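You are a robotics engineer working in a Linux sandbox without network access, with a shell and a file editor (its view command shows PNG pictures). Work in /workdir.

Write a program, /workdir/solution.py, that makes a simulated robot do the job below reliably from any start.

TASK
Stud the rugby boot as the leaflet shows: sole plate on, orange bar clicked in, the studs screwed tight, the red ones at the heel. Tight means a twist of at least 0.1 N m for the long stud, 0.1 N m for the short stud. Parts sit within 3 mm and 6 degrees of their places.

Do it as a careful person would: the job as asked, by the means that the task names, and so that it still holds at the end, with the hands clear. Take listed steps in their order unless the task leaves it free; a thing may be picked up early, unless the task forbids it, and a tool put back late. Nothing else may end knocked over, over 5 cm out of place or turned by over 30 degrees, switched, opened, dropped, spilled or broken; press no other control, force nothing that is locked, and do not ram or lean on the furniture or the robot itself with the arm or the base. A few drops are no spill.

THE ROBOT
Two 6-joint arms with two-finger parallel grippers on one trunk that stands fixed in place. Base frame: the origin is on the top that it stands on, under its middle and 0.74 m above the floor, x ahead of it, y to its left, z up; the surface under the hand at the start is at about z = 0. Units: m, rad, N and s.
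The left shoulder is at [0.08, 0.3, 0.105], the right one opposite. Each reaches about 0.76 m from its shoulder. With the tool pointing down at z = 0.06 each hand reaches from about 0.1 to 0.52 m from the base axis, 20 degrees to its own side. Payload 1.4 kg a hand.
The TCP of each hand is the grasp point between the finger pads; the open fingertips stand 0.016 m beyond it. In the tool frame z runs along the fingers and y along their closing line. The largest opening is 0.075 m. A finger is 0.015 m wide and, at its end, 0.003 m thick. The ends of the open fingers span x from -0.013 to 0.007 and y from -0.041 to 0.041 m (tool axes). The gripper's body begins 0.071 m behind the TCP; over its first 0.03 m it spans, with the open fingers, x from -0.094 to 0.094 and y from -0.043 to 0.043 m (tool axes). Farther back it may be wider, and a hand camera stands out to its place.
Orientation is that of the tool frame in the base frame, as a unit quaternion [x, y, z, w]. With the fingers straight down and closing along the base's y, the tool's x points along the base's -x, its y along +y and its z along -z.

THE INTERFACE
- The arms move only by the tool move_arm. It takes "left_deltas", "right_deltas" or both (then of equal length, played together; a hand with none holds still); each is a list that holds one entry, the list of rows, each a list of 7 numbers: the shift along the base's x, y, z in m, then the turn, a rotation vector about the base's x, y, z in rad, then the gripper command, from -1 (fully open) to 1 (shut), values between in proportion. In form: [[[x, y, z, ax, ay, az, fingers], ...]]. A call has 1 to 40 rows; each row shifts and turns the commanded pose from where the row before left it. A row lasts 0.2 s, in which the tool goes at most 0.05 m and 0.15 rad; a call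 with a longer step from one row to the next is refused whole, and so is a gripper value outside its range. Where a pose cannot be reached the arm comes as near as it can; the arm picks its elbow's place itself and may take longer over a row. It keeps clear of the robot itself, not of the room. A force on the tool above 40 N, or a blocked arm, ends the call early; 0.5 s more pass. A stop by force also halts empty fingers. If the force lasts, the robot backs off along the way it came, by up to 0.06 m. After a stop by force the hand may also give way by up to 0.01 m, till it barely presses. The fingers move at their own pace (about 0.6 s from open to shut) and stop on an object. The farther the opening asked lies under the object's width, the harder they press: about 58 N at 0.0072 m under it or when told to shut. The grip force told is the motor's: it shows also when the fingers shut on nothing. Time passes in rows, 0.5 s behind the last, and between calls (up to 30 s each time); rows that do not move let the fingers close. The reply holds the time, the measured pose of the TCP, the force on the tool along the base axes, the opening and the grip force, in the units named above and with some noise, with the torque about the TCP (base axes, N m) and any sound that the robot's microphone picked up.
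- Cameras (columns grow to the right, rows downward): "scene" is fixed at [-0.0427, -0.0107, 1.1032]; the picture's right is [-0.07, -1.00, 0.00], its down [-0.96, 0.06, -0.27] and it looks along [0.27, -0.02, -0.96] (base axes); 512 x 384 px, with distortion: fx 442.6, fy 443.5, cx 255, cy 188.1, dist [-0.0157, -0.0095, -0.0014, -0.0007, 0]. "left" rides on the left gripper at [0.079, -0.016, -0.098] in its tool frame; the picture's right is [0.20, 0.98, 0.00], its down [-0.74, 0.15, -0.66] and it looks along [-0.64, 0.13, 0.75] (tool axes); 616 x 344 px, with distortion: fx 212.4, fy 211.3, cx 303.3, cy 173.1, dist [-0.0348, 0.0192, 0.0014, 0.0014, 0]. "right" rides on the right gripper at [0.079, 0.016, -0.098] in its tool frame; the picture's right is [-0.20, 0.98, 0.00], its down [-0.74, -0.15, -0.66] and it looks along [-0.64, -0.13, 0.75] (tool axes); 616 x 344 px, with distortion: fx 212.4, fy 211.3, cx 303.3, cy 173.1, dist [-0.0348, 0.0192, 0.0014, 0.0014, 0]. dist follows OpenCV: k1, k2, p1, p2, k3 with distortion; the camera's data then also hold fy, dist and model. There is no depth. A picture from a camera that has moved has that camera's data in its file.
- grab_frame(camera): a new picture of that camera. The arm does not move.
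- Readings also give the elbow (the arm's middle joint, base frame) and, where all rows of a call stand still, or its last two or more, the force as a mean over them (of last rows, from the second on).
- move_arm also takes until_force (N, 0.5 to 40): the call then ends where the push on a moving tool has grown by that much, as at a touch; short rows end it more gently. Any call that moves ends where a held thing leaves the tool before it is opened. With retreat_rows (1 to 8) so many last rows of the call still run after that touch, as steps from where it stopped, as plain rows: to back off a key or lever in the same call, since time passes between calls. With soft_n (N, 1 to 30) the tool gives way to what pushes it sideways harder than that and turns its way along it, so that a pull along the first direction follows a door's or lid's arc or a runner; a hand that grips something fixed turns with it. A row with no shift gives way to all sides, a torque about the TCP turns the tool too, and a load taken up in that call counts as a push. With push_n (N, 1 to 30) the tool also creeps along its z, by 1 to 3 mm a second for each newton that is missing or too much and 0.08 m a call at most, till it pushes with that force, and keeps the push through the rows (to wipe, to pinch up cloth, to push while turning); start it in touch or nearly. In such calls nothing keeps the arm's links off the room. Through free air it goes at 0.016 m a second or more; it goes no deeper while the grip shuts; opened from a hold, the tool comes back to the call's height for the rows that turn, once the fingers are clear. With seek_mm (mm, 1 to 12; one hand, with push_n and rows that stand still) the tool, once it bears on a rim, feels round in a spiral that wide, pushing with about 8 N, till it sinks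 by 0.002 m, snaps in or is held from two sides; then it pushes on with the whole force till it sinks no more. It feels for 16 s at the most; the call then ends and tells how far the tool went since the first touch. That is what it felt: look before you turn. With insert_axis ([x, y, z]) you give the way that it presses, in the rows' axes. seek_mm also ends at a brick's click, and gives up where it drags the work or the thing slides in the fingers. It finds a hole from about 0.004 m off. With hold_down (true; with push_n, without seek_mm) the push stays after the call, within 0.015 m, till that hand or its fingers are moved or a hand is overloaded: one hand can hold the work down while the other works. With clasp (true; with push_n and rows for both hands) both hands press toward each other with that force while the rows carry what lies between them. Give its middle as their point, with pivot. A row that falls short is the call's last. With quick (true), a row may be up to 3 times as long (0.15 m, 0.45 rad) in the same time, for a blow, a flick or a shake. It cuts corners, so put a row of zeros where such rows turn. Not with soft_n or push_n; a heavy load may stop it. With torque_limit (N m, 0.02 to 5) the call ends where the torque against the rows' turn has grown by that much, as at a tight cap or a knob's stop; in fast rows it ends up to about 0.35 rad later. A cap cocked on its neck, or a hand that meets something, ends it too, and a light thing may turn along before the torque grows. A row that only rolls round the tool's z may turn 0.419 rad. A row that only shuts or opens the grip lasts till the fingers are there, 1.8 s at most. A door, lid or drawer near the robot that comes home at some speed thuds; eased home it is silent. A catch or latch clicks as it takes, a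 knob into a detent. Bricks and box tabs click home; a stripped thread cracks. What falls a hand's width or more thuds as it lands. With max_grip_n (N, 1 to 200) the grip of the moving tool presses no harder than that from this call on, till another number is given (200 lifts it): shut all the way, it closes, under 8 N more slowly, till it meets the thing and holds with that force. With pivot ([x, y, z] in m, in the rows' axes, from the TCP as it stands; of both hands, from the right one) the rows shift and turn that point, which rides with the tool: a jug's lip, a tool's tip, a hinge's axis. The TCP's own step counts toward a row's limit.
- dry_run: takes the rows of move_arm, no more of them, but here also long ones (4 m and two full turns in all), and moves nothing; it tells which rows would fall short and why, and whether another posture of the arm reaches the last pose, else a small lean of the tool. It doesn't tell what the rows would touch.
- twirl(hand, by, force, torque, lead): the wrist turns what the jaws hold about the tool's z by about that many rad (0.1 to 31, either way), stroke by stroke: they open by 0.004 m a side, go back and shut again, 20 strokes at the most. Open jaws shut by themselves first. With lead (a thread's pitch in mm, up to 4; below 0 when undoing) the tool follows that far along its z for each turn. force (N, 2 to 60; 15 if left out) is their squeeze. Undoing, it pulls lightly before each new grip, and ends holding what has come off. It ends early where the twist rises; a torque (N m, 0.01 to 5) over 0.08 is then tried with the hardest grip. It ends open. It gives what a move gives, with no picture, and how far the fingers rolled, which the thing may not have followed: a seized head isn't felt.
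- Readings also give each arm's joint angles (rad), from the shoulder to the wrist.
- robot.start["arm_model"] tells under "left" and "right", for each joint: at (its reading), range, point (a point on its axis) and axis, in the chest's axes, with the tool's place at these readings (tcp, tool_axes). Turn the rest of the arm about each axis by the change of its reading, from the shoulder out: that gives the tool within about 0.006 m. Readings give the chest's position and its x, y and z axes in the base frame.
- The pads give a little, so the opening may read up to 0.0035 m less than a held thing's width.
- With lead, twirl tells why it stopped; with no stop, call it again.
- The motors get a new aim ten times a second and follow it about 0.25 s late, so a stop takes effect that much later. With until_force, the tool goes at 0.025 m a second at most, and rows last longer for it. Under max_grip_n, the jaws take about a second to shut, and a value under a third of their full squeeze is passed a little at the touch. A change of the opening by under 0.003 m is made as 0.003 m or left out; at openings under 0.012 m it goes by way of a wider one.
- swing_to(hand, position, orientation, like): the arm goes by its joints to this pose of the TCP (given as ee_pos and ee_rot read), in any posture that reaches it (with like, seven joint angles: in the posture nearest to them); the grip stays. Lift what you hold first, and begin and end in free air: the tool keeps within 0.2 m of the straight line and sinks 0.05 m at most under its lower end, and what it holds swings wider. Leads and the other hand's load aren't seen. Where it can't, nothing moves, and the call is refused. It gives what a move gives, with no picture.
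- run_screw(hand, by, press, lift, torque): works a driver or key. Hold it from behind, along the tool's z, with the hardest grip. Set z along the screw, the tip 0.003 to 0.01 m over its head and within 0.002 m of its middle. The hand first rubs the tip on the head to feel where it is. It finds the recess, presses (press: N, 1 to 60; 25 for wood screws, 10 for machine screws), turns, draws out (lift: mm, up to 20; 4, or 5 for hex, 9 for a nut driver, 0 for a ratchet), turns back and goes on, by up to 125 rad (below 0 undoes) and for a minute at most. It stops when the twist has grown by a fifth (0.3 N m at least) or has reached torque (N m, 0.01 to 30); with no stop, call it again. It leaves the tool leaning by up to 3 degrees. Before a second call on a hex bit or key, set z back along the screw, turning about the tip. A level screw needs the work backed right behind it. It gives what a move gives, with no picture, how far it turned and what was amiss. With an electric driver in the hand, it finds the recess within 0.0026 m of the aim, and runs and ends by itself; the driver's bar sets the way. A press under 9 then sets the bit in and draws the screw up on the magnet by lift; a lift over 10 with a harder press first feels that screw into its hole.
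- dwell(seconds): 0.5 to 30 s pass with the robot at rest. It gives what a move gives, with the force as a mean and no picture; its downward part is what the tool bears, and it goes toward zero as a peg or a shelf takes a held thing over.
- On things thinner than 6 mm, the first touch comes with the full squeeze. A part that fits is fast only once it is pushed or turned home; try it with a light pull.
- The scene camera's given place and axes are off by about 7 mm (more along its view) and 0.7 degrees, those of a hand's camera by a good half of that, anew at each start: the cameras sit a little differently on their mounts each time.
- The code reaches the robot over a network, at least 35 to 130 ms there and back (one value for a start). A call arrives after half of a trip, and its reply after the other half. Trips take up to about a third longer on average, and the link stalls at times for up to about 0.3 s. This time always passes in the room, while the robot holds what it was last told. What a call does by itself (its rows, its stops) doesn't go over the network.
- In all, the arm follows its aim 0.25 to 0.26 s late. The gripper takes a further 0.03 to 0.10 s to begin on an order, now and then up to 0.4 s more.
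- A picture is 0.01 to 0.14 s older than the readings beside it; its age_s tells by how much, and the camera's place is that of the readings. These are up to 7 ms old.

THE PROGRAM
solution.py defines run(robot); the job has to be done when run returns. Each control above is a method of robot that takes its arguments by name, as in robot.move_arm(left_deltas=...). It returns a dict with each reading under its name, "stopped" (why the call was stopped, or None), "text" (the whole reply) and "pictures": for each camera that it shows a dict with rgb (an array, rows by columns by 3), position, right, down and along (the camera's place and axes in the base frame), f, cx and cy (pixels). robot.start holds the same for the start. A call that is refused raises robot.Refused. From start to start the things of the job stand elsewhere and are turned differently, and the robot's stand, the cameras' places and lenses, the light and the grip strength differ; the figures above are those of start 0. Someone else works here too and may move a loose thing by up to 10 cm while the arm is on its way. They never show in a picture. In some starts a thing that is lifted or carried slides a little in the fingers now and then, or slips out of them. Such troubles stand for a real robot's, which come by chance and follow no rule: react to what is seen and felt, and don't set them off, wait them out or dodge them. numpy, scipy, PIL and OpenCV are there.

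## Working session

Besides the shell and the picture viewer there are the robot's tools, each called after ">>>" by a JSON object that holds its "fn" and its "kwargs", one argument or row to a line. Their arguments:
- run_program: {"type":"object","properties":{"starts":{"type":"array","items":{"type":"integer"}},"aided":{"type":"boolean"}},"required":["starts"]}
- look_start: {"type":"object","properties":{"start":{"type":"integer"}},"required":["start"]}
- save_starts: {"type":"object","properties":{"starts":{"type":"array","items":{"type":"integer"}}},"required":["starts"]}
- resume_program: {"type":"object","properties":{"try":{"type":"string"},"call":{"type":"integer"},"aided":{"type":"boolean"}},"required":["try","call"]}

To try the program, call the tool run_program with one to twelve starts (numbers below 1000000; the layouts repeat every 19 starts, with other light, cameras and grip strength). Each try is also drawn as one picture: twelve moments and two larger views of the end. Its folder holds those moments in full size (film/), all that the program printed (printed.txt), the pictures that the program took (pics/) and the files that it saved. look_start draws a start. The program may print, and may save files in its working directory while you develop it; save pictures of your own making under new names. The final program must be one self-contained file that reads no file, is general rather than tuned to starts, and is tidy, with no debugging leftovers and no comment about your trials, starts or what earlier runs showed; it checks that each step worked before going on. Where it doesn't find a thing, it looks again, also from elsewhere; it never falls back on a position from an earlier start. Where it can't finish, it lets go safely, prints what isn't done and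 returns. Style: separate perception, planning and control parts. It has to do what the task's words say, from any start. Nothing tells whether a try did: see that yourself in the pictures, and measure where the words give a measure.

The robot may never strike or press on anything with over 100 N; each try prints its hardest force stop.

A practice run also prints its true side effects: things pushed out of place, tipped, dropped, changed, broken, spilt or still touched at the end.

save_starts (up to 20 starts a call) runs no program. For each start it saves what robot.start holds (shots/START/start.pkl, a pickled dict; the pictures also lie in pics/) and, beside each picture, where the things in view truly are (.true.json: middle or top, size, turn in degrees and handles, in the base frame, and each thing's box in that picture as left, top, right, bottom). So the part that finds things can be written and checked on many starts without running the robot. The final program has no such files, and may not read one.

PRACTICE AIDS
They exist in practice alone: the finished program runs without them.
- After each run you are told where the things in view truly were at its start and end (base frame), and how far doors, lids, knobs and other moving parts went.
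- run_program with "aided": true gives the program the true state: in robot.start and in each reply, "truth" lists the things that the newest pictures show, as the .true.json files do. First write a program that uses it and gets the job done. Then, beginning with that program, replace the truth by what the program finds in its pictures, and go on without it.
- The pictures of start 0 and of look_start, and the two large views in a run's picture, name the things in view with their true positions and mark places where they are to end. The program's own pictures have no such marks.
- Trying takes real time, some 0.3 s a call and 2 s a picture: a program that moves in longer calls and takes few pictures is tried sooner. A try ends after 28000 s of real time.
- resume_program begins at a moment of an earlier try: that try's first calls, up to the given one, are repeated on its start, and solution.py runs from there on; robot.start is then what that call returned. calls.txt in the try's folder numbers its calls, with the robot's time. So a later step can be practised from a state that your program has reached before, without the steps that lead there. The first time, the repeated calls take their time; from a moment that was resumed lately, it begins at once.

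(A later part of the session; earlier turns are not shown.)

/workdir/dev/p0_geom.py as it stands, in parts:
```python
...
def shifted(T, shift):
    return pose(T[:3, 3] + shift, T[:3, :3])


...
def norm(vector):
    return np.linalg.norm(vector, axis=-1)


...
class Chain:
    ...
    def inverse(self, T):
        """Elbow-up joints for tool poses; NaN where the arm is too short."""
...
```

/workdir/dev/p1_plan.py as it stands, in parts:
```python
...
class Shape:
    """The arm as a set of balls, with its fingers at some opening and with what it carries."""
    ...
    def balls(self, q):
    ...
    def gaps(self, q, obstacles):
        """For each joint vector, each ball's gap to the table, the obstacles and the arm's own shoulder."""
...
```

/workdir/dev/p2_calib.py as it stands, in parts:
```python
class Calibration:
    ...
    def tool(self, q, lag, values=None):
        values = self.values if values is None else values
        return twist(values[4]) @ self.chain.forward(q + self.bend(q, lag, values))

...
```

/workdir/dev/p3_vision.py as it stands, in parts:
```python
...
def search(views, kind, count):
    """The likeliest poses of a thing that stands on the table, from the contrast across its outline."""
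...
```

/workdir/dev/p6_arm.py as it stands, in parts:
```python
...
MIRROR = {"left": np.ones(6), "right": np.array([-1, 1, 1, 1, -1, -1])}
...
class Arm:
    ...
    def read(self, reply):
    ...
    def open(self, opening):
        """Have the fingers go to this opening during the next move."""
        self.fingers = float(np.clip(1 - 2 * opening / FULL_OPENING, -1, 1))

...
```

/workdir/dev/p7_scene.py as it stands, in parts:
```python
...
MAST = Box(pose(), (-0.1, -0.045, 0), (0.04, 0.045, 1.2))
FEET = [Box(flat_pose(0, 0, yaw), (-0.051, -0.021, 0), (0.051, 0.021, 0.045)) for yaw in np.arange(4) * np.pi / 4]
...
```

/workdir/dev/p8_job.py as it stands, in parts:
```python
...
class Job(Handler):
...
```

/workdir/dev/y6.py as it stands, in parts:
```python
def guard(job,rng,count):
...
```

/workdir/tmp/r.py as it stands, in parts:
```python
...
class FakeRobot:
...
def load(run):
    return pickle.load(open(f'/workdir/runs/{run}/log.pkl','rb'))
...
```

```bash
cd /workdir; cat > tmp/g1.py <<'E'
import pickle,glob,numpy as np,sys
np.set_printoptions(precision=1,suppress=True,linewidth=200)
inv=np.linalg.inv; R=[]
for f in sorted(glob.glob('/workdir/runs/042*/log.pkl')):
    for k,e in pickle.load(open(f,'rb')):
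        if k!='trial': continue
        pre=e['pre']; tip=(pre@(0.005,0,0.0168,1))[:3]*1000; ln=np.degrees(np.arctan2(-pre[2,0],-pre[2,2])); roll=np.degrees(np.arcsin(pre[2,1]))
        d=None; st=None
        if e['seen'] is not None: D=inv(e['held'])@e['seen']; d=np.degrees(np.arcsin(-D[2,0])); st=(inv(e['seen'])@(0.005,0,0.0168,1))[:3]*1000
        t=e['tilts']; hold=[F for F,ti,z,op,g in t if ti is not None and ti<t[0][1]+3 and ti<=5 and op>0.008]
        R.append(dict(run=f.split('/')[-2][9:],kind=e['kind'],way=int(np.sign(pre[0,0])),ln=ln,tip=tip,roll=roll,skew=np.degrees(e['skew']),mode=e['mode'],op=e['op']*1000,F=e['F'],d=d,st=st,t=[x[1] for x in t],hold=min(hold) if hold else 999,y=e['y'],g=[x[4] for x in t]))
if __name__=='__main__':
  for r in sorted(R,key=lambda r:(r['kind'],r['ln']<15,r['way'],r['tip'][0])):
    print(r['run'],r['kind'][0],'%+d'%r['way'],'ln%3.0f'%r['ln'],'x%.1f y%.1f z%.1f'%tuple(r['tip']),'r%.1f s%.0f m%d op%.1f F%.0f'%(r['roll'],r['skew'],r['mode'],r['op'],r['F']),'d',None if r['d'] is None else '%.1f z%.1f'%(r['d'],r['st'][2]),'H',r['hold'],''.join(map(str,r['t'])))
E
python tmp/g1.py | wc -l; python tmp/g1.py | grep " w " | cut -d' ' -f1,3- | head -130
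```

```text
175
41 -1 ln 25 x-46.4 y-1.2 z-4.3 r-0.0 s3 m0 op45.7 F57 d None H 999 10
68 -1 ln 23 x-46.0 y-0.0 z-7.1 r0.3 s3 m1 op45.6 F57 d 0.1 z-6.5 H 22 111111
70 -1 ln 26 x-45.7 y-0.9 z-4.6 r-0.1 s2 m0 op45.2 F55 d 9.6 z-3.0 H 999 10
68 -1 ln 24 x-45.5 y-0.6 z-7.6 r0.3 s1 m0 op46.5 F56 d 10.2 z-6.5 H 999 11
38 -1 ln 26 x-45.1 y-1.0 z-6.4 r0.0 s-1 m1 op45.8 F58 d 9.2 z-4.9 H 999 9
47 -1 ln 26 x-44.8 y-1.8 z-7.6 r-0.2 s2 m0 op45.6 F50 d 8.5 z-6.4 H 999 9
63 -1 ln 26 x-44.7 y-1.7 z-5.4 r0.0 s-3 m0 op45.4 F50 d 8.6 z-4.4 H 999 9
47 -1 ln 24 x-44.6 y0.1 z-6.8 r0.1 s-2 m1 op46.1 F51 d 10.5 z-6.2 H 999 11
47 -1 ln 25 x-44.6 y-1.3 z-6.4 r0.3 s3 m0 op45.1 F51 d 9.1 z-4.6 H 999 9
38 -1 ln 24 x-44.5 y-0.9 z-4.5 r0.1 s1 m1 op44.3 F58 d 7.3 z-3.0 H 999 8
41 -1 ln 33 x-44.0 y-1.2 z-4.1 r0.1 s-0 m1 op45.2 F58 d 9.2 z-2.1 H 999 10
66 -1 ln 33 x-43.7 y0.3 z-5.8 r0.3 s2 m1 op43.5 F50 d 9.4 z-3.4 H 999 11
72 -1 ln 37 x-43.6 y-1.7 z-8.0 r-0.1 s-1 m1 op47.0 F54 d 5.1 z-3.5 H 999 6
72 -1 ln 24 x-43.5 y0.3 z-6.0 r-0.0 s2 m0 op44.8 F53 d 6.7 z-5.6 H 999 8
63 -1 ln 39 x-43.4 y-0.2 z-3.8 r-0.1 s3 m1 op44.8 F49 d 8.7 z-2.0 H 999 9
63 -1 ln 24 x-43.4 y-1.6 z-4.9 r-0.1 s2 m0 op43.9 F50 d 6.7 z-2.1 H 999 9
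47 -1 ln 29 x-43.2 y-0.4 z-6.7 r-0.1 s-1 m1 op45.8 F51 d 7.7 z-4.3 H 999 8
41 -1 ln 26 x-42.8 y-0.2 z-4.2 r0.1 s3 m1 op43.7 F58 d 0.1 z-3.7 H 200 29
63 -1 ln 23 x-42.8 y-1.0 z-3.8 r-0.2 s-2 m1 op44.3 F49 d 8.6 z-3.6 H 999 9
66 -1 ln 21 x-42.6 y-2.0 z-7.8 r-0.3 s3 m0 op44.5 F51 d -0.2 z-8.0 H 8 1111111
66 -1 ln 20 x-42.4 y-1.0 z-6.3 r0.0 s-2 m0 op44.5 F51 d -0.1 z-7.5 H 12 1111229
41 -1 ln 29 x-42.3 y-1.4 z-3.7 r-0.0 s3 m1 op43.5 F58 d -0.1 z-3.6 H 200 110
70 -1 ln 28 x-42.2 y-0.4 z-5.6 r0.1 s1 m0 op44.3 F55 d 7.2 z-5.2 H 999 8
72 -1 ln 32 x-41.9 y-0.5 z-6.7 r0.1 s0 m1 op44.6 F54 d 9.3 z-4.8 H 999 10
38 -1 ln 22 x-41.9 y-0.9 z-7.1 r0.1 s0 m1 op44.3 F59 d -0.1 z-7.0 H 8 1111111
68 -1 ln 45 x-41.8 y-3.0 z-7.7 r-0.4 s0 m1 op47.1 F57 d -0.0 z-7.5 H 30 00010
38 -1 ln 25 x-41.7 y0.2 z-7.1 r0.1 s-1 m0 op44.3 F58 d -0.1 z-6.7 H 8 1111111
70 -1 ln 36 x-41.6 y-0.8 z-5.5 r0.0 s0 m0 op43.6 F56 d 6.0 z-4.3 H 999 7
70 -1 ln 44 x-41.6 y-2.7 z-3.7 r-0.2 s2 m0 op43.0 F55 d -0.2 z-2.0 H 40 134
66 -1 ln 33 x-41.5 y-0.5 z-4.7 r-0.1 s-2 m1 op43.9 F50 d 9.8 z-3.4 H 999 11
47 -1 ln 25 x-41.5 y-0.5 z-4.3 r0.1 s-1 m0 op43.7 F51 d 4.1 z-5.0 H 40 559
44 -1 ln 37 x-41.3 y-1.1 z-3.0 r-0.1 s1 m1 op43.6 F50 d 0.0 z-3.4 H 40 1110
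68 -1 ln 27 x-41.2 y-1.5 z-8.8 r-0.0 s-1 m0 op45.0 F57 d -0.1 z-8.6 H 8 0000000
68 -1 ln 43 x-41.1 y-0.7 z-4.3 r-0.2 s1 m1 op44.3 F56 d None H 999 8
72 -1 ln 20 x-40.9 y-1.8 z-7.7 r-0.2 s3 m0 op44.4 F54 d None H 8 1111111
63 -1 ln 45 x-40.7 y-1.0 z-6.0 r0.0 s-2 m1 op43.3 F49 d -0.0 z-4.1 H 40 118
44 -1 ln 32 x-40.5 y-0.8 z-5.6 r-0.0 s-2 m0 op43.8 F50 d 1.6 z-5.4 H 40 3310
72 -1 ln 35 x-40.4 y-0.3 z-5.9 r0.1 s1 m1 op43.4 F54 d 0.0 z-4.7 H 200 19
72 -1 ln 30 x-40.2 y-2.7 z-6.7 r0.1 s0 m1 op44.3 F54 d -0.1 z-6.7 H 8 1111111
66 -1 ln 23 x-40.2 y-0.3 z-7.4 r0.0 s-1 m1 op44.9 F50 d 0.4 z-8.0 H 30 1235
72 -1 ln 28 x-39.9 y-0.5 z-5.1 r-0.0 s-3 m1 op43.6 F54 d 1.9 z-5.0 H 200 39
38 -1 ln 26 x-39.7 y-1.4 z-5.8 r0.0 s-0 m1 op43.5 F58 d 1.7 z-4.9 H 200 39
44 -1 ln 40 x-39.7 y-1.7 z-4.7 r-0.1 s1 m0 op43.3 F50 d -0.1 z-4.3 H 22 22228
44 -1 ln 24 x-39.7 y-0.7 z-4.9 r0.1 s2 m1 op43.6 F50 d 2.2 z-4.6 H 40 4410
41 -1 ln 24 x-39.3 y-0.9 z-7.4 r-0.1 s-2 m1 op45.2 F58 d -0.1 z-7.7 H 22 11225
63 -1 ln 44 x-39.0 y-1.1 z-4.7 r0.2 s2 m0 op43.1 F50 d 0.1 z-4.3 H 22 11129
63 -1 ln 38 x-39.0 y-2.0 z-5.7 r-0.0 s-1 m0 op44.1 F50 d 0.2 z-6.8 H 12 1222229
68 -1 ln 38 x-38.8 y0.7 z-4.9 r0.1 s-3 m1 op43.1 F56 d None H 16 0111112
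38 -1 ln 27 x-38.8 y-1.1 z-9.1 r-0.1 s-2 m0 op45.6 F58 d -0.1 z-10.1 H 8 1111122
70 -1 ln 35 x-38.8 y-1.4 z-5.9 r-0.2 s-1 m0 op43.7 F54 d 4.2 z-5.5 H 200 510
44 -1 ln 42 x-38.7 y-2.4 z-4.8 r0.0 s-3 m1 op43.8 F50 d 0.2 z-5.2 H 30 12211
68 -1 ln 33 x-38.6 y-0.4 z-5.7 r-0.3 s1 m1 op43.7 F57 d 0.1 z-5.8 H 40 1211
70 -1 ln 44 x-38.5 y-1.6 z-6.8 r0.2 s-2 m0 op43.9 F55 d 8.2 z-4.8 H 999 9
66 -1 ln 36 x-38.2 y-1.3 z-3.5 r-0.3 s1 m1 op43.2 F51 d 4.0 z-4.0 H 40 556
72 -1 ln 37 x-38.2 y-1.7 z-5.3 r-0.0 s0 m0 op43.1 F54 d -0.0 z-4.7 H 30 1226
70 -1 ln 36 x-38.1 y-1.6 z-5.1 r-0.1 s1 m1 op43.2 F55 d 0.8 z-4.8 H 30 2448
38 -1 ln 27 x-37.9 y-1.8 z-5.3 r-0.0 s-0 m0 op43.1 F58 d 0.3 z-4.1 H 40 247
41 -1 ln 30 x-37.8 y-0.9 z-5.8 r-0.0 s-2 m1 op44.0 F58 d 8.5 z-4.7 H 999 10
70 -1 ln 22 x-37.7 y-0.5 z-4.0 r-0.1 s-1 m1 op43.4 F55 d 3.2 z-4.0 H 200 411
70 -1 ln 43 x-37.7 y0.0 z-4.8 r0.1 s2 m0 op43.0 F54 d 0.0 z-4.6 H 30 12211
38 -1 ln 31 x-37.7 y-1.3 z-6.3 r-0.0 s-3 m1 op43.3 F58 d 0.0 z-4.8 H 40 237
68 -1 ln 31 x-37.5 y-0.7 z-3.8 r0.1 s-1 m0 op43.1 F56 d 0.0 z-4.2 H 22 111211
72 -1 ln 24 x-37.5 y-0.8 z-6.9 r0.1 s3 m0 op44.8 F54 d -0.5 z-6.2 H 22 11124
72 -1 ln 46 x-37.4 y-0.3 z-3.9 r-0.2 s-1 m1 op43.0 F54 d -0.1 z-3.9 H 30 1224
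66 -1 ln 24 x-37.3 y-1.2 z-6.5 r0.1 s2 m0 op44.5 F51 d -0.0 z-7.3 H 22 11114
47 -1 ln 25 x-37.2 y-1.9 z-7.8 r-0.1 s3 m0 op45.6 F51 d 0.2 z-8.6 H 22 22245
70 -1 ln 24 x-36.9 y-1.8 z-8.0 r0.2 s2 m0 op45.9 F55 d 4.5 z-9.2 H 999 6
47 -1 ln 36 x-36.8 y-1.4 z-6.1 r-0.1 s-2 m1 op43.4 F51 d 0.1 z-5.5 H 40 1110
68 -1 ln 20 x-36.6 y-2.4 z-6.9 r-0.3 s3 m0 op45.9 F57 d None H 200 112
63 -1 ln 25 x-36.5 y-1.9 z-7.7 r0.1 s-3 m0 op46.7 F50 d 9.3 z-9.5 H 999 10
44 -1 ln 38 x-36.4 y-2.7 z-5.6 r-0.2 s1 m1 op43.3 F50 d 0.0 z-5.4 H 12 11222210
41 -1 ln 22 x-36.1 y-0.1 z-6.5 r0.2 s-3 m0 op44.5 F57 d -0.2 z-6.9 H 8 1000000
66 -1 ln 38 x-36.1 y-0.6 z-6.7 r-0.2 s-2 m0 op44.2 F51 d 10.2 z-4.4 H 999 11
70 -1 ln 31 x-36.0 y-1.5 z-5.5 r-0.0 s0 m0 op43.7 F55 d 5.5 z-5.2 H 999 7
44 -1 ln 42 x-36.0 y-0.0 z-6.3 r0.3 s-2 m1 op43.8 F50 d 0.1 z-6.3 H 8 1111222
41 -1 ln 30 x-35.9 y-1.6 z-7.0 r-0.1 s1 m0 op45.0 F57 d 0.1 z-8.0 H 22 111210
66 -1 ln 28 x-35.8 y-1.3 z-7.3 r0.0 s2 m0 op44.5 F51 d -0.2 z-7.5 H 8 1000000
44 -1 ln 27 x-35.3 y-1.2 z-4.2 r0.1 s-1 m1 op43.6 F50 d 0.3 z-4.8 H 40 2211
47 -1 ln 34 x-35.3 y-0.2 z-6.2 r-0.2 s-3 m1 op43.9 F51 d 8.4 z-5.0 H 999 9
63 -1 ln 29 x-35.2 y-1.1 z-6.1 r0.4 s3 m1 op42.9 F50 d None H 30 2229
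66 -1 ln 24 x-35.2 y-1.0 z-7.1 r0.1 s-0 m1 op45.6 F52 d 5.5 z-9.1 H 999 6
68 -1 ln 28 x-35.2 y-1.2 z-6.6 r-0.0 s2 m1 op44.3 F57 d -0.1 z-6.9 H 8 1111111
41 -1 ln 46 x-34.9 y0.3 z-4.0 r-0.1 s3 m0 op42.8 F58 d None H 30 2228
70 -1 ln 38 x-34.6 y-1.6 z-7.6 r-0.0 s2 m0 op43.7 F55 d None H 999 10
41 -1 ln 31 x-34.6 y-2.3 z-8.3 r-0.1 s3 m0 op45.5 F58 d 0.3 z-7.9 H 30 2345
72 -1 ln 25 x-34.6 y-0.9 z-5.3 r-0.0 s1 m1 op42.7 F54 d 0.1 z-2.8 H 30 2229
68 -1 ln 38 x-34.6 y-1.6 z-3.8 r0.1 s-1 m1 op43.4 F57 d 0.0 z-4.9 H 30 01112
38 -1 ln 42 x-34.5 y0.4 z-6.1 r0.1 s-1 m0 op43.9 F57 d 0.1 z-6.3 H 16 222229
41 -1 ln 44 x-34.4 y-0.4 z-4.1 r0.2 s1 m1 op42.8 F59 d 0.1 z-3.2 H 30 1235
68 -1 ln 30 x-34.1 y-1.3 z-5.1 r-0.3 s-3 m0 op43.7 F56 d 0.1 z-4.8 H 200 111
38 -1 ln 29 x-33.8 y0.2 z-7.3 r0.1 s2 m0 op44.6 F57 d -0.1 z-8.2 H 8 1111111
38 -1 ln 38 x-33.8 y-1.5 z-6.1 r0.1 s3 m1 op43.3 F58 d None H 200 27
72 -1 ln 40 x-33.1 y-1.5 z-6.3 r0.0 s-0 m0 op43.8 F54 d 8.0 z-4.2 H 999 9
72 -1 ln 31 x-32.8 y-1.0 z-4.5 r0.1 s3 m1 op42.7 F54 d -0.1 z-2.2 H 200 110
44 -1 ln 41 x-32.2 y-0.4 z-4.3 r-0.3 s1 m0 op43.3 F50 d 0.0 z-5.1 H 22 212210
70 -1 ln 42 x-32.0 y-1.8 z-5.7 r-0.0 s1 m0 op43.6 F55 d 0.2 z-5.3 H 200 210
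38 -1 ln 37 x-31.4 y-0.6 z-5.0 r0.0 s-0 m0 op43.7 F58 d 0.2 z-4.9 H 200 29
72 -1 ln 43 x-31.0 y-1.0 z-4.7 r-0.2 s-0 m0 op43.4 F54 d 0.2 z-4.8 H 200 29
47 -1 ln-23 x-51.8 y-1.5 z-5.6 r-0.1 s-3 m0 op48.0 F51 d 8.7 z-5.5 H 999 9
69 -1 ln-15 x-50.2 y-0.6 z-7.4 r0.0 s-2 m0 op46.5 F59 d 2.6 z-5.0 H 16 000009
69 -1 ln  6 x-48.6 y-0.5 z-6.1 r0.2 s-2 m1 op46.5 F60 d 8.1 z-5.9 H 999 9
68 -1 ln-15 x-48.2 y-1.2 z-5.1 r0.1 s2 m0 op46.2 F57 d 0.2 z-4.7 H 8 0000011
63 -1 ln-14 x-47.8 y-2.1 z-6.4 r-0.2 s3 m1 op45.8 F50 d None H 22 11119
41 -1 ln -1 x-47.3 y-0.0 z-4.2 r0.2 s-2 m0 op46.0 F58 d 10.7 z-3.6 H 999 11
63 -1 ln-13 x-46.7 y-0.8 z-4.2 r0.1 s-2 m0 op45.2 F49 d 9.1 z-3.9 H 999 9
66 -1 ln -2 x-46.3 y-1.2 z-7.4 r0.1 s1 m0 op45.2 F50 d -0.3 z-7.5 H 22 111111
47 -1 ln 11 x-46.3 y-0.1 z-8.1 r-0.2 s-0 m1 op45.8 F51 d 4.4 z-5.6 H 8 5555555
41 -1 ln-14 x-46.3 y-1.5 z-5.2 r-0.0 s1 m0 op45.5 F57 d 9.7 z-4.3 H 999 9
47 -1 ln  4 x-46.3 y-0.6 z-5.4 r0.2 s-3 m1 op44.9 F50 d -0.0 z-5.5 H 40 1110
68 -1 ln-16 x-46.3 y-1.1 z-5.5 r0.2 s-1 m1 op45.9 F57 d 0.3 z-4.5 H 16 0000111
38 -1 ln 11 x-46.2 y-1.1 z-5.2 r-0.0 s-2 m1 op45.2 F58 d 8.1 z-5.0 H 999 9
69 -1 ln-14 x-46.1 y-0.6 z-6.6 r-0.1 s-1 m0 op45.9 F60 d 0.1 z-4.9 H 16 111118
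66 -1 ln-18 x-45.9 y-0.9 z-5.6 r0.1 s2 m1 op45.9 F50 d 10.3 z-3.1 H 999 10
38 -1 ln  6 x-45.4 y-1.8 z-4.4 r0.0 s3 m1 op44.1 F58 d -0.0 z-4.1 H 8 1111111
69 -1 ln -1 x-45.2 y-1.0 z-4.0 r0.0 s1 m0 op44.5 F60 d -0.2 z-4.0 H 40 109
68 -1 ln  3 x-45.1 y-1.1 z-3.5 r0.2 s3 m0 op44.0 F57 d None H 8 1110000
69 -1 ln-19 x-44.6 y-1.5 z-7.1 r-0.1 s2 m0 op48.2 F60 d -1.2 z-4.5 H 8 0000000
69 -1 ln  7 x-44.0 y-1.3 z-5.1 r-0.1 s-3 m1 op44.2 F60 d -0.1 z-5.3 H 12 1111119
47 -1 ln -4 x-43.4 y-1.0 z-5.0 r-0.1 s3 m0 op44.9 F50 d 0.5 z-4.7 H 30 1235
69 -1 ln-11 x-42.9 y-3.1 z-5.6 r-0.1 s3 m0 op44.8 F60 d None H 16 1111110
70 -1 ln  9 x-41.7 y-1.7 z-4.6 r-0.2 s1 m0 op45.4 F55 d 3.9 z-5.6 H 200 59
69 -1 ln  2 x-41.2 y-1.0 z-6.3 r0.1 s3 m1 op46.2 F60 d -0.1 z-6.4 H 22 11336
69 -1 ln -3 x-41.2 y-1.6 z-5.4 r0.0 s2 m0 op46.2 F60 d -0.1 z-4.9 H 8 0000011
70 -1 ln  5 x-40.8 y-1.8 z-6.2 r0.1 s2 m1 op45.9 F55 d 5.6 z-7.9 H 999 7
69 -1 ln-11 x-40.5 y-1.3 z-5.6 r0.1 s3 m1 op44.5 F60 d 0.3 z-2.4 H 12 22222210
41 -1 ln  5 x-40.3 y-1.4 z-5.3 r-0.2 s-0 m0 op45.5 F58 d 2.0 z-5.2 H 200 312
69 -1 ln  9 x-39.9 y-1.4 z-6.1 r-0.2 s-3 m0 op45.9 F60 d 0.3 z-6.2 H 200 012
44 -1 ln -7 x-39.7 y-1.5 z-6.1 r-0.2 s-2 m1 op46.0 F50 d 10.6 z-5.8 H 999 11
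38 -1 ln  5 x-38.6 y-1.2 z-7.0 r-0.1 s-2 m0 op47.1 F57 d 2.3 z-7.3 H 200 37
66 -1 ln 11 x-37.6 y-0.4 z-7.0 r0.2 s-3 m0 op46.9 F51 d 11.3 z-9.3 H 999 12
```

```bash
cd /workdir; python tmp/g1.py | grep -v " w -1" | cut -c1-100
```

```text
72 r -1 ln 24 x-45.4 y14.0 z-8.4 r0.1 s-0 m1 op15.4 F54 d 0.1 z-8.3 H 30 1119
47 r -1 ln 33 x-43.6 y14.1 z-4.8 r-0.5 s-0 m1 op14.9 F51 d 0.9 z-4.4 H 40 339
47 r -1 ln 33 x-42.5 y-14.3 z-6.0 r0.2 s-0 m1 op14.2 F51 d -0.1 z-6.6 H 30 1119
44 r -1 ln 23 x-42.2 y-16.3 z-3.1 r-0.0 s0 m1 op13.4 F50 d 0.1 z-3.2 H 30 11110
41 r -1 ln 36 x-41.8 y13.7 z-5.8 r-0.1 s0 m1 op14.3 F58 d 0.0 z-6.0 H 30 11210
63 r -1 ln 36 x-41.7 y14.2 z-5.9 r-0.2 s-0 m0 op14.3 F50 d 0.2 z-5.8 H 30 1129
63 r -1 ln 38 x-41.6 y-15.6 z-7.0 r0.0 s-0 m1 op14.3 F50 d 0.0 z-6.8 H 22 11119
66 r -1 ln 31 x-41.1 y13.1 z-5.0 r-0.2 s-0 m0 op13.9 F51 d 0.2 z-4.6 H 40 1111
47 r -1 ln 21 x-41.0 y14.2 z-5.7 r-0.1 s0 m0 op14.2 F51 d -0.1 z-6.5 H 8 1111111
38 r -1 ln 43 x-40.0 y-15.4 z-4.6 r0.1 s-0 m0 op13.7 F58 d -0.0 z-4.9 H 16 111228
41 r -1 ln 24 x-39.8 y13.4 z-5.0 r-0.0 s-0 m0 op13.8 F58 d -0.0 z-4.6 H 8 1222222
38 r -1 ln 40 x-39.3 y-16.5 z-3.4 r-0.2 s-0 m0 op13.1 F58 d 0.0 z-2.9 H 22 11119
63 r -1 ln 34 x-38.4 y15.3 z-7.3 r0.1 s0 m0 op14.4 F50 d 0.1 z-7.1 H 8 1111111
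44 r -1 ln 38 x-37.7 y-15.7 z-4.1 r0.3 s-0 m0 op13.6 F50 d -0.0 z-4.7 H 8 1111112
63 r -1 ln 34 x-36.4 y13.6 z-6.2 r0.1 s-0 m0 op14.3 F50 d 0.0 z-6.0 H 8 1111112
44 r -1 ln 36 x-36.3 y14.8 z-7.0 r0.1 s0 m0 op14.3 F50 d -0.0 z-7.0 H 8 1111111
66 r -1 ln 34 x-36.3 y13.9 z-6.5 r-0.0 s0 m1 op14.3 F51 d 0.1 z-6.0 H 8 1111113
68 r -1 ln 44 x-36.2 y15.7 z-6.3 r0.3 s-0 m0 op13.9 F57 d 0.0 z-6.2 H 8 0000011
70 r -1 ln 38 x-36.2 y13.3 z-6.7 r-0.0 s0 m1 op14.4 F55 d 0.1 z-7.1 H 8 1111111
44 r -1 ln 25 x-36.1 y-15.4 z-3.7 r0.5 s-0 m1 op13.6 F50 d -0.2 z-3.9 H 30 22210
72 r -1 ln 31 x-35.7 y-15.7 z-3.3 r-0.1 s-0 m1 op13.6 F54 d 0.0 z-3.1 H 30 1229
66 r -1 ln 24 x-35.2 y-14.6 z-3.4 r0.1 s0 m1 op13.6 F51 d 1.2 z-2.6 H 40 2211
72 r -1 ln 39 x-34.7 y14.2 z-6.7 r0.0 s-0 m1 op14.4 F54 d 0.6 z-6.6 H 8 4444444
44 r -1 ln 41 x-34.5 y-16.3 z-3.6 r0.1 s0 m1 op13.6 F50 d -0.1 z-3.6 H 22 111210
63 r -1 ln 41 x-32.6 y-14.5 z-3.9 r0.3 s0 m1 op13.7 F50 d -0.4 z-1.2 H 30 11110
63 r -1 ln 42 x-32.5 y13.7 z-3.5 r0.1 s-0 m1 op13.7 F50 d -0.0 z-3.7 H 22 22227
70 r -1 ln 42 x-32.1 y-17.3 z-4.4 r-0.0 s0 m0 op13.7 F54 d -0.2 z-4.0 H 16 122225
44 r -1 ln 38 x-31.6 y-15.1 z-5.1 r0.0 s0 m1 op13.4 F50 d 0.0 z-4.4 H 12 1112225
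44 r -1 ln 45 x-30.8 y13.1 z-4.0 r-0.1 s0 m1 op14.3 F51 d -0.1 z-4.4 H 30 1130
72 r -1 ln -2 x-48.6 y-14.3 z-6.1 r0.1 s0 m0 op14.5 F54 d -0.7 z-6.5 H 22 11119
38 r -1 ln  3 x-47.2 y-15.3 z-4.2 r-0.0 s0 m0 op14.4 F58 d 0.0 z-4.1 H 200 18
66 r -1 ln -5 x-46.8 y-15.7 z-6.0 r0.1 s0 m0 op14.6 F51 d -0.2 z-5.6 H 12 11111111
47 r -1 ln-13 x-46.1 y-15.1 z-6.9 r-0.1 s0 m1 op15.6 F51 d 0.7 z-5.5 H 8 1111111
69 r -1 ln  1 x-44.8 y12.6 z-7.6 r0.0 s0 m0 op14.6 F59 d -0.1 z-7.8 H 8 1100001
69 r -1 ln  6 x-44.7 y-15.4 z-7.0 r0.1 s0 m1 op14.3 F60 d 0.1 z-7.2 H 8 0000000
63 r -1 ln -0 x-44.1 y-15.4 z-7.6 r0.1 s-0 m0 op14.6 F50 d -0.1 z-7.2 H 12 11111111
69 r -1 ln-17 x-42.7 y-15.7 z-4.9 r0.0 s0 m0 op15.4 F60 d 0.0 z-3.8 H 8 3444433
69 r -1 ln-14 x-42.5 y-15.0 z-4.5 r-0.0 s0 m0 op15.4 F60 d 0.2 z-4.2 H 16 1112111
66 r -1 ln-15 x-42.4 y13.3 z-3.8 r0.1 s0 m0 op15.6 F51 d 0.0 z-4.2 H 22 112210
69 r -1 ln  8 x-42.3 y13.7 z-4.6 r0.0 s0 m0 op14.0 F60 d -0.2 z-4.8 H 8 1111111
69 r -1 ln-25 x-41.4 y13.4 z-2.7 r0.1 s-0 m1 op15.7 F60 d 0.3 z-1.4 H 999 9
41 r -1 ln  4 x-40.3 y-15.6 z-5.4 r0.1 s0 m1 op14.5 F58 d 0.4 z-5.3 H 30 1117
69 r -1 ln  8 x-39.6 y-15.3 z-5.6 r-0.1 s-0 m1 op14.8 F59 d 0.2 z-5.7 H 22 011111
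68 r -1 ln-11 x-38.9 y14.7 z-7.1 r0.5 s-0 m0 op16.7 F57 d 0.2 z-6.3 H 16 1111112
68 w +1 ln -7 x-29.2 y0.0 z-6.0 r-0.4 s2 m0 op45.6 F57 d -0.1 z-5.9 H 8 0000011
```

```bash
cd /workdir; python - <<'E'
import pickle,glob,re,collections
C=collections.Counter(); ex={}
for f in sorted(glob.glob('/workdir/runs/042*/log.pkl')):
    for k,e in pickle.load(open(f,'rb')):
        if k=='dry':
            key=tuple(sorted(set(re.findall(r'row \d+: ([^;]*);',e['text'])))); C[key]+=1; ex.setdefault(key,e['text'])
for k,n in C.most_common(8): print(n,k,'\n    ',ex[k][:700])
E
```

```text
1923 ("the arm would meet the robot's body",) 
     left hand would fall short: row 23, 24, 25, 26, 27, 28, 29, 30, 31, 32, 33, 34 (row 23: the arm would meet the robot's body; short by 0.007 m and 0.0 rad; no clear posture reaches the last pose from here)
68 ('the arm would meet the other arm',) 
     left hand would fall short: row 8, 9, 10, 11, 12, 13, 14, 15, 16, 17, 18, 19, 20, 21, 22, 23, 24, 25, 29, 30, 31, 32, 33, 34, 35, 36, 37, 38 (row 8: the arm would meet the other arm; short by 0.013 m and 0.052 rad; no clear posture reaches the last pose from here)
9 () 
     every row is in reach
```

```bash
cd /workdir; cat tmp/r.py | head -30; cat > tmp/g2.py <<'E'
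exec(open('/workdir/tmp/r.py').read())
import re
st=pickle.load(open('/workdir/shots/0/start.pkl','rb')); job=Job(FakeRobot(st)); arms={a.hand:a for a in job.arms}
D=[]
for f in sorted(glob.glob('/workdir/runs/042*/log.pkl')):
    for k,e in pickle.load(open(f,'rb')):
        if k!='dry': continue
        m=re.search(r'row (\d+): the arm would meet ([^;]*); short by ([\d.]+) m and ([\d.]+)',e['text'])
        if not m: continue
        row,what,d=int(m[1]),m[2],float(m[3])
        if row<=9: continue
        P=e['path']; way=(P[-2]-P[-1])[:3,3]; way/=norm(way); T=shifted(P[row],d*way)
        D.append(dict(hand=e['hand'],T=T,what=what,d=d,way=way,other=e['other'],row=row))
pickle.dump(D,open('/workdir/tmp/guard.pkl','wb'))
print(len(D),np.unique([x['d'] for x in D],return_counts=True),np.unique([x['what'] for x in D],return_counts=True))
E
python tmp/g2.py
```

```text
# replay helpers: exec after building solution.py parts
import pickle,glob,sys,time,os
for f in open('/workdir/parts.txt').read().split(): exec(open('/workdir/'+f).read())
np.set_printoptions(precision=4, suppress=True, linewidth=170)
class FakeRobot:
    def __init__(s,start): s.start=start; s.pic=None
    def grab_frame(s,camera): return {'pictures':{camera:s.pic}}
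def load(run):
    return pickle.load(open(f'/workdir/runs/{run}/log.pkl','rb'))
def replay(run):
    """yields (job, arm, entry) with arm state set for each view"""
    L=load(run)
    if 'pictures' not in L[0][1]: L[0][1]['pictures']=pickle.load(open('/workdir/shots/%d/start.pkl'%int(run.split('start')[1]),'rb'))['pictures']
    robot=FakeRobot(L[0][1]); job=Job(robot); arms={a.hand:a for a in job.arms}
    for kind,e in L[1:]:
        if kind=='play': arms[e['hand']].q=e['q']; arms[e['hand']].opening=e['opening']
        if kind=='view':
            a=arms.get(e['hand'])
            if a: a.q,a.lag,a.opening=e['q'],e['lag'],e['opening']
            p=dict(e['pic']); p['rgb']=cv2.imdecode(p['rgb'],1); robot.pic=p
            yield job,a,e
def show(view,s=1):
    img=np.clip(255*(np.maximum(view.rgb,0)/255)**0.75,0,255).astype(np.uint8)
    return cv2.resize(img,None,fx=s,fy=s,interpolation=cv2.INTER_CUBIC)
def draw(view,model,M,img=None,s=2,col=(0,255,0)):
    if img is None: img=show(view,s)
    e=model.seen_from(inv(M)[:3,3]); p,a,_=edge_pixels(view,e,M)
    for u in p:
        if u[0]>0: cv2.circle(img,tuple(int(x) for x in ((u+0.5)*s-0.5)*16),12,col,-1,cv2.LINE_AA,4)
    return img
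1666 (array([0.003, 0.004, 0.005, 0.006, 0.007, 0.008, 0.009]), array([174, 348, 326, 337, 316, 157,   8])) (array(['the other arm', "the robot's body"], dtype='<U16'), array([  27, 1639]))
```

```bash
cd /workdir; cat > tmp/g3.py <<'E'
exec(open('/workdir/tmp/r.py').read())
st=pickle.load(open('/workdir/shots/0/start.pkl','rb')); job=Job(FakeRobot(st)); arms={a.hand:a for a in job.arms}
D=[x for x in pickle.load(open('/workdir/tmp/guard.pkl','rb')) if 'body' in x['what']]
for a in job.arms:
    a.calibration.values=[0*v for v in a.calibration.values]
for x in D:
    a=arms[x['hand']]; x['q']=a.chain.inverse(x['T']); sh=Shape(a.calibration,0.032); x['b']=sh.balls(x['q'][None])[0]; x['r']=sh.radii; x['sh']=sh
    p=x['T'][:2,3]; own=a.chain.base[:2]; x['tgt']=['own','mast','other'][int(np.argmin([norm(p-own),norm(p),norm(p-own*(1,-1))]))]
    g=sh.gaps(x['q'],[MAST,*FEET])[0]; x['k']=g.argmin(); x['g']=g.min()
if __name__=='__main__':
  import collections
  for tgt in ('own','mast','other'):
    S=[x for x in D if x['tgt']==tgt]; print(tgt,len(S),np.percentile([x['g']*1000 for x in S],[0,5,25,50,75,95,100]).round(1))
    for k,n in collections.Counter(x['k'] for x in S).most_common(14):
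        s=[x for x in S if x['k']==k]; sh=s[0]['sh']; print('   ball',k,(sh.tool[k]*1000).round() if k<len(sh.tool) else 'arm %d'%(k-len(sh.tool)),n,np.percentile([x['g']*1000 for x in s],[0,25,50,75,100]).round(1))
E
python tmp/g3.py; sed -n 1,62p dev/p2_calib.py
```

```text
own 1334 [-38.  -12.   -5.9  -2.9   0.5   3.6   9.7]
   ball 28 [  87.  -18. -110.   18.] 290 [-17.9  -9.1  -5.   -1.    8.6]
   ball 40 [ -4. -34. -73.  16.] 170 [-17.9  -5.6  -3.3  -0.9   5.6]
   ball 42 [ -4.  34. -73.  16.] 164 [-17.1  -5.6  -3.2  -1.3   4.6]
   ball 14 [  4. -18.  14.   2.] 73 [-31.1  -1.8   2.5   2.9   7.5]
   ball 0 [ 4. 18. 14.  2.] 71 [-23.2  -0.5   2.6   2.9   9.7]
   ball 9 [ -3.  26. -45.  12.] 40 [-7.  -2.5 -0.6  2.4  4.3]
   ball 48 arm 1 38 [-38.  -15.1  -7.7  -1.8   7.8]
   ball 39 [-30.  34. -73.  16.] 37 [-13.3  -5.5  -4.3  -3.1   5.9]
   ball 36 [-60.  34. -73.  16.] 35 [-21.   -5.7  -3.5  -1.5   1.3]
   ball 23 [ -3. -26. -45.  12.] 35 [-8.  -2.2  0.5  2.4  5.4]
   ball 31 [-88. -34. -73.  16.] 34 [-19.   -7.9  -4.4  -3.    1. ]
   ball 34 [-60. -34. -73.  16.] 31 [-7.7 -5.8 -3.9 -2.   3.2]
   ball 33 [-88.  34. -73.  16.] 28 [-18.2  -5.   -3.7  -2.4   4.2]
   ball 2 [ 3. 18.  3.  4.] 25 [-14.6  -8.9  -3.9  -0.3   5.3]
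mast 260 [-76.  -52.3 -36.8 -28.1 -18.5  -0.9   2.9]
   ball 28 [  87.   18. -110.   18.] 42 [-48.2 -37.6 -29.6 -19.4   1.1]
   ball 48 arm 1 39 [-70.8 -50.9 -40.3 -32.6 -14.7]
   ball 54 arm 7 20 [-69.5 -35.9 -31.6 -27.5 -16.3]
   ball 40 [ -4. -34. -73.  16.] 20 [-36.3 -31.  -25.  -18.   -5.2]
   ball 42 [ -4.  34. -73.  16.] 16 [-37.1 -26.5 -22.7 -11.5  -3.3]
   ball 31 [-88. -34. -73.  16.] 16 [-42.  -31.9 -26.7 -22.3 -12.8]
   ball 33 [-88.  34. -73.  16.] 14 [-42.7 -37.4 -28.6 -14.5  -4.8]
   ball 11 [-92.  27. -62.  12.] 11 [-40.4 -27.1 -23.7 -17.7  -5.7]
   ball 46 [-90.   0. -98.  20.] 11 [-50.3 -43.7 -29.8 -27.  -20. ]
   ball 39 [-30.  34. -73.  16.] 10 [-34.3 -29.7 -17.5 -14.   -1.8]
   ball 29 [  50.  -11. -117.   12.] 9 [-37.9 -30.4 -27.  -19.9   0.5]
   ball 36 [-60.  34. -73.  16.] 8 [-40.1 -35.6 -30.7 -22.7 -17.1]
   ball 25 [-92. -27. -62.  12.] 6 [-40.7 -29.2 -17.5 -12.1  -7.9]
   ball 32 [-88.   0. -73.  16.] 6 [-40.6 -30.3 -27.8 -27.1 -23.4]
other 45 [-66.6 -15.2  -5.1   0.    2.9   8.1  11.9]
   ball 0 [ 4. 18. 14.  2.] 8 [2.7 2.8 2.9 3.  8.2]
   ball 52 arm 5 5 [-66.6 -15.4 -11.5  -5.7  -2.4]
   ball 14 [  4. -18.  14.   2.] 5 [2.6 2.8 2.9 2.9 7.9]
   ball 51 arm 4 3 [-14.6  -8.9  -3.2  -1.6   0. ]
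   ball 53 arm 6 3 [-31.3 -22.9 -14.4 -14.1 -13.7]
   ball 18 [-20. -19.  -5.   5.] 2 [-3.6  0.2  4.1  8.  11.9]
   ball 16 [  3. -18.   3.   4.] 2 [-8.9 -6.3 -3.8 -1.2  1.4]
   ball 20 [-31. -20. -16.   6.] 2 [-8.5 -6.4 -4.2 -2.1  0. ]
   ball 4 [-20.  19.  -5.   5.] 2 [-1.3 -0.6  0.   0.7  1.4]
   ball 1 [-5. 18. 10.  2.] 2 [-1.3 -0.5  0.4  1.3  2.1]
   ball 3 [-11.  18.   3.   4.] 1 [-5.6 -5.6 -5.6 -5.6 -5.6]
   ball 8 [-44.  22. -29.   8.] 1 [-3. -3. -3. -3. -3.]
   ball 26 [-20. -24. -32.  11.] 1 [-0.6 -0.6 -0.6 -0.6 -0.6]
   ball 19 [  2. -20. -10.   6.] 1 [-3.8 -3.8 -3.8 -3.8 -3.8]

class Calibration:
    """Where an arm's tool and camera truly are, given its motors' readings.

    The rows of `values` are the joints' offsets, their sag for each N m, their backlash, the twist of
    the camera on its mount and the twist of the arm's foot.
    """

    SPREAD = 0.001 * np.array([[7, 5, 5, 30, 25, 50], [0.01, 0.3, 0.4, 3, 5, 0.3], [0.7] * 6,
                               [3, 2.5, 4.5, 4.5, 4.5, 7], [7, 3, 2, 3.5, 4.5, 3]])
    USUAL = 0.001 * np.array([[0, 5, 3, 0, 0, 0], [0, 0.55, 0.7, 6, 23, 0], [-3.3, -0.8, 0, -0.5, -0.3, -0.7],
                              [0] * 6, [4.5, 0, -1.5, 0, -16, 0]])
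    MASSES = np.array([1.4, 1.0, 0.45, 0.4, 0.6])

    def __init__(self, chain, mount):
        self.chain, self.mount, self.values = chain, mount, self.USUAL.copy()

    def weight(self, q):
        """The torque that the arm's own weight puts on each joint."""
        axis, point, T = self.chain.axes(q)
        hand = T[..., :3, 3] + T[..., :3, :3] @ (-0.044, 0, -0.09)
        centres = np.stack([point[..., 1:3, :].mean(-2), point[..., 2:4, :].mean(-2),
                            point[..., 4, :] + 0.04 * axis[..., 4, :], point[..., 4, :], hand], axis=-2)
        borne = np.triu(np.ones((6, 6)))[:, 1:] * self.MASSES
        lever = borne @ centres - borne.sum(1)[:, None] * point
        return (np.cross(lever, -9.81 * Z) * axis).sum(-1)

    def bend(self, q, lag, values):
        return values[0] + values[1] * self.weight(q) + values[2] * lag

    def tool(self, q, lag, values=None):
        values = self.values if values is None else values
        return twist(values[4]) @ self.chain.forward(q + self.bend(q, lag, values))

    def lens(self, values=None):
        """The camera's pose in the tool frame."""
        return self.mount @ twist((self.values if values is None else values)[3])

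    def camera(self, q, lag, values=None):
        return self.tool(q, lag, values) @ self.lens(values)

    def motors(self, T, lag=0.0):
        """The readings at which the tool truly has these poses."""
        true = self.chain.inverse(inv(twist(self.values[4])) @ T)
        return true - self.bend(true - self.bend(true, lag, self.values), lag, self.values)


class FixedCamera:
    """Where the scene camera truly is; `values` is its twist from the place that is told."""

    SPREAD = np.array([[0.005, 0.005, 0.012, 0.01, 0.01, 0.01]])
    USUAL = np.zeros((1, 6))

    def __init__(self, picture):
        axes = np.array([picture["right"], picture["down"], picture["along"]]).T
        self.told, self.values = pose(picture["position"], rot(rotvec(axes))), self.USUAL.copy()

    def lens(self, values=None):
        return self.told @ twist((self.values if values is None else values)[0])

    def camera(self, q, lag, values=None):
        return self.lens(values)
```

```bash
cd /workdir; cat > tmp/g4.py <<'E'
exec(open('/workdir/tmp/g3.py').read().split("if __name__")[0])
S=sorted([x for x in D if x['tgt']!='mast'],key=lambda x:-x['g'])
for x in S[:150:3]:
    a=arms[x['hand']]; m=np.array([1,1 if x['hand']=='left' else -1,1]); k=x['k']; b=(x['b'][k]-a.chain.base*(1,1,0))*m; sh=x['sh']
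    g=sh.gaps(x['q'],[MAST,*FEET])[0]; 
    print(x['tgt'],'g%.1f'%(x['g']*1000),'k',k,(sh.tool[k]*1000).round().astype(int) if k<len(sh.tool) else 'arm %d'%(k-len(sh.tool)),'at',(b*1000).round().astype(int),'r %.0f'%(norm(b[:2])*1000),'q',(x['q']*MIRROR[x['hand']]).round(2),'tcp',((x['T'][:3,3]-a.chain.base*(1,1,0))*m*1000).round().astype(int))
a=arms['left']; print(a.chain.base,a.chain.shoulder,a.chain.upper,a.chain.fore,a.chain.neck,a.chain.low,a.chain.high)
E
python tmp/g4.py
```

```text
other g11.9 k 18 [-20 -19  -5   5] at [  54 -531   51] r 534 q [-1.38  0.92  0.86  1.01 -0.32 -0.71] tcp [  78 -529   37]
own g9.2 k 15 [ -5 -18  10   2] at [  15 -114   62] r 115 q [-0.6  -0.38  2.48  1.27 -0.37  1.  ] tcp [  22 -130   74]
other g8.2 k 0 [ 4 18 14  2] at [  34 -515   63] r 516 q [-1.26  0.87  0.93  1.2  -0.45  1.87] tcp [  52 -524   74]
own g7.8 k 48 arm 1 at [  11 -219  238] r 219 q [-1.52 -0.51  2.45  1.1  -0.09 -0.69] tcp [  20 -133   59]
own g7.6 k 0 [ 4 18 14  2] at [-20  98  63] r 100 q [ 1.4  -0.34  2.35  1.28  0.12 -0.66] tcp [-27 115  76]
own g7.5 k 14 [  4 -18  14   2] at [ 13 102  62] r 103 q [ 1.58 -0.22  2.28  1.3  -0.08  0.35] tcp [ 27 115  75]
own g7.4 k 14 [  4 -18  14   2] at [ 27 -90  62] r 94 q [-1.01 -0.23  2.31  1.31 -0.11  0.42] tcp [  24 -109   75]
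own g7.4 k 14 [  4 -18  14   2] at [ -35 -106   62] r 112 q [-1.19 -0.35  2.41  1.28 -0.25  0.92] tcp [ -31 -125   74]
own g7.2 k 1 [-5 18 10  2] at [  35 -102   62] r 108 q [-0.35 -0.34  2.48  1.29 -0.38  0.89] tcp [  45 -116   74]
own g6.2 k 4 [-20  19  -5   5] at [  -2 -119   56] r 119 q [-1.08 -0.45  2.52  1.16 -0.26  1.25] tcp [ -19 -141   57]
own g5.9 k 21 [ -1 -23 -25   8] at [  -5 -119   62] r 119 q [-1.58 -0.49  2.52  1.11  0.27  1.54] tcp [   0 -142   38]
own g5.7 k 37 [-30 -34 -73  16] at [ 58 -65 114] r 87 q [-0.87 -0.59  2.57  1.17  0.17  1.57] tcp [  66 -103   37]
own g5.4 k 23 [ -3 -26 -45  12] at [ 69  44 119] r 82 q [ 0.73 -0.43  2.4   1.32 -0.1   0.58] tcp [91 27 76]
own g5.1 k 16 [  3 -18   3   4] at [  14 -117   56] r 118 q [-1.4  -0.54  2.46  1.2   0.22  1.44] tcp [  17 -135   59]
own g5.1 k 48 arm 1 at [ -50 -210  230] r 216 q [-1.81 -0.5   2.45  1.16 -0.07 -1.17] tcp [  -2 -137   59]
own g4.9 k 7 [ -1  23 -25   8] at [ -14 -118   61] r 119 q [-1.31 -0.38  2.52  1.06 -0.11  1.13] tcp [ -22 -140   36]
own g4.9 k 20 [-31 -20 -16   6] at [ 41 -95  63] r 104 q [-1.34 -0.32  2.46  1.24  0.18 -0.64] tcp [ 74 -72  57]
own g4.7 k 19 [  2 -20 -10   6] at [49 59 67] r 77 q [ 1.16 -0.34  2.45  1.25 -0.12  0.48] tcp [69 60 57]
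own g4.6 k 28 [  87  -18 -110   18] at [ -9  75 156] r 76 q [ 1.77 -0.11  2.32  1.06  0.01 -0.08] tcp [-34 145  36]
own g4.5 k 23 [ -3 -26 -45  12] at [ 18  79 120] r 81 q [ 1.45 -0.44  2.4   1.32 -0.09  0.52] tcp [46 80 76]
own g4.3 k 9 [ -3  26 -45  12] at [ 81 -14  96] r 82 q [ 0.13 -0.24  2.46  1.26 -0.21  0.54] tcp [ 83 -47  56]
own g4.1 k 42 [ -4  34 -73  16] at [ 73  37 131] r 82 q [ 0.46 -0.49  2.47  1.22  0.04 -0.64] tcp [70 72 58]
own g4.1 k 25 [-92 -27 -62  12] at [ 49 -87  63] r 100 q [-1.12 -0.47  2.64  1.07  0.52 -1.37] tcp [155 -44  56]
own g3.8 k 9 [ -3  26 -45  12] at [ 43 -67 122] r 80 q [-0.97 -0.67  2.44  1.27 -0.09 -0.73] tcp [ 69 -73  77]
own g3.6 k 23 [ -3 -26 -45  12] at [ 51 -62 121] r 80 q [-0.71 -0.56  2.42  1.3  -0.03  0.76] tcp [ 47 -88  77]
own g3.6 k 20 [-31 -20 -16   6] at [ 12 117  57] r 117 q [ 1.03 -0.26  2.48  1.18  0.35 -0.92] tcp [-24 135  56]
own g3.5 k 28 [  87   18 -110   18] at [ 50 -31 170] r 58 q [-0.4  -0.42  2.32  1.06 -0.01 -0.08] tcp [151 -63  77]
own g3.5 k 42 [ -4  34 -73  16] at [ -6  72 150] r 72 q [ 1.74 -0.68  2.44  1.27 -0.11 -0.79] tcp [-29  98  77]
own g3.4 k 42 [ -4  34 -73  16] at [ 51 -51 150] r 72 q [-0.61 -0.63  2.44  1.31  0.05  1.02] tcp [ 65 -82  77]
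own g3.2 k 9 [ -3  26 -45  12] at [ 47 -65 120] r 80 q [-1.06 -0.46  2.41  1.32  0.08 -0.55] tcp [ 73 -56  76]
own g3.2 k 23 [ -3 -26 -45  12] at [ 78  12 122] r 79 q [ 0.38 -0.6   2.43  1.31 -0.01  0.93] tcp [103   2  77]
own g3.1 k 19 [  2 -20 -10   6] at [60 45 87] r 75 q [ 0.68 -0.53  2.42  1.31 -0.02  0.39] tcp [78 37 76]
own g3.0 k 0 [ 4 18 14  2] at [ -37 -160    5] r 164 q [-1.78 -0.55  2.63  0.83  0.23  0.77] tcp [ -23 -149   20]
own g3.0 k 14 [  4 -18  14   2] at [-27 165   5] r 167 q [ 1.69 -0.46  2.58  0.97  0.32  1.4 ] tcp [-28 148  20]
own g3.0 k 14 [  4 -18  14   2] at [ 16 156   5] r 157 q [ 1.52 -0.57  2.64  0.83  0.19  0.65] tcp [  2 145  20]
other g3.0 k 0 [ 4 18 14  2] at [   7 -435    5] r 435 q [-1.47  0.7   1.28  1.08 -0.43 -1.39] tcp [  14 -451   19]
other g3.0 k 0 [ 4 18 14  2] at [  28 -465    5] r 466 q [-1.47  0.59  1.49  0.78 -0.36 -0.88] tcp [  18 -450   19]
own g2.9 k 0 [ 4 18 14  2] at [  26 -131    5] r 133 q [-1.35 -0.45  2.58  0.88 -0.15 -0.83] tcp [  39 -142   19]
own g2.9 k 0 [ 4 18 14  2] at [ 10 128   5] r 128 q [ 1.59 -0.44  2.57  0.97  0.16  1.28] tcp [ 13 145  19]
own g2.9 k 14 [  4 -18  14   2] at [  63 -142    5] r 155 q [-1.33 -0.43  2.57  0.9  -0.1  -0.79] tcp [  47 -135   19]
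own g2.9 k 0 [ 4 18 14  2] at [ 17 126   5] r 127 q [ 1.44 -0.42  2.56  0.9   0.07  0.6 ] tcp [ 32 136  19]
own g2.9 k 0 [ 4 18 14  2] at [93 88  5] r 128 q [ 1.   -0.5   2.61  0.95  0.05  0.55] tcp [76 91 19]
own g2.9 k 14 [  4 -18  14   2] at [-38 171   5] r 175 q [ 1.42 -0.41  2.6   0.98  0.6   1.62] tcp [-35 153  19]
own g2.9 k 0 [ 4 18 14  2] at [  94 -129    5] r 160 q [-1.36 -0.48  2.64  1.03  0.61  1.64] tcp [  85 -114   19]
own g2.9 k 6 [-31  20 -16   6] at [ -2 115  58] r 115 q [ 1.62 -0.49  2.52  1.16 -0.15 -1.91] tcp [-23 142  37]
own g2.9 k 0 [ 4 18 14  2] at [55 92  5] r 107 q [ 0.71 -0.56  2.64  1.05 -0.06 -1.44] tcp [ 69 103  19]
own g2.8 k 0 [ 4 18 14  2] at [ -25 -165    5] r 167 q [-1.49 -0.44  2.58  1.    0.05  1.53] tcp [ -23 -147   19]
other g2.8 k 0 [ 4 18 14  2] at [ 128 -478    5] r 495 q [-1.46  0.79  1.2   0.86  0.59  1.07] tcp [ 117 -493   18]
own g2.8 k 14 [  4 -18  14   2] at [ -5 182   5] r 182 q [ 1.18 -0.48  2.66  0.87  0.68  1.43] tcp [ -8 164  18]
own g2.8 k 14 [  4 -18  14   2] at [ -4 129   5] r 129 q [ 1.26 -0.37  2.56  0.96  0.03 -1.19] tcp [ -1 147  19]
[0.06   0.3    0.1048] 0.020000999975001255 0.2640333691032253 0.25222824980560765 0.07406583392157336 [-3.0194 -1.5359  0.0349 -1.5359 -1.5359 -2.0595] [2.5831 2.0595 3.0543 1.5359 1.5359 2.0595]
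```

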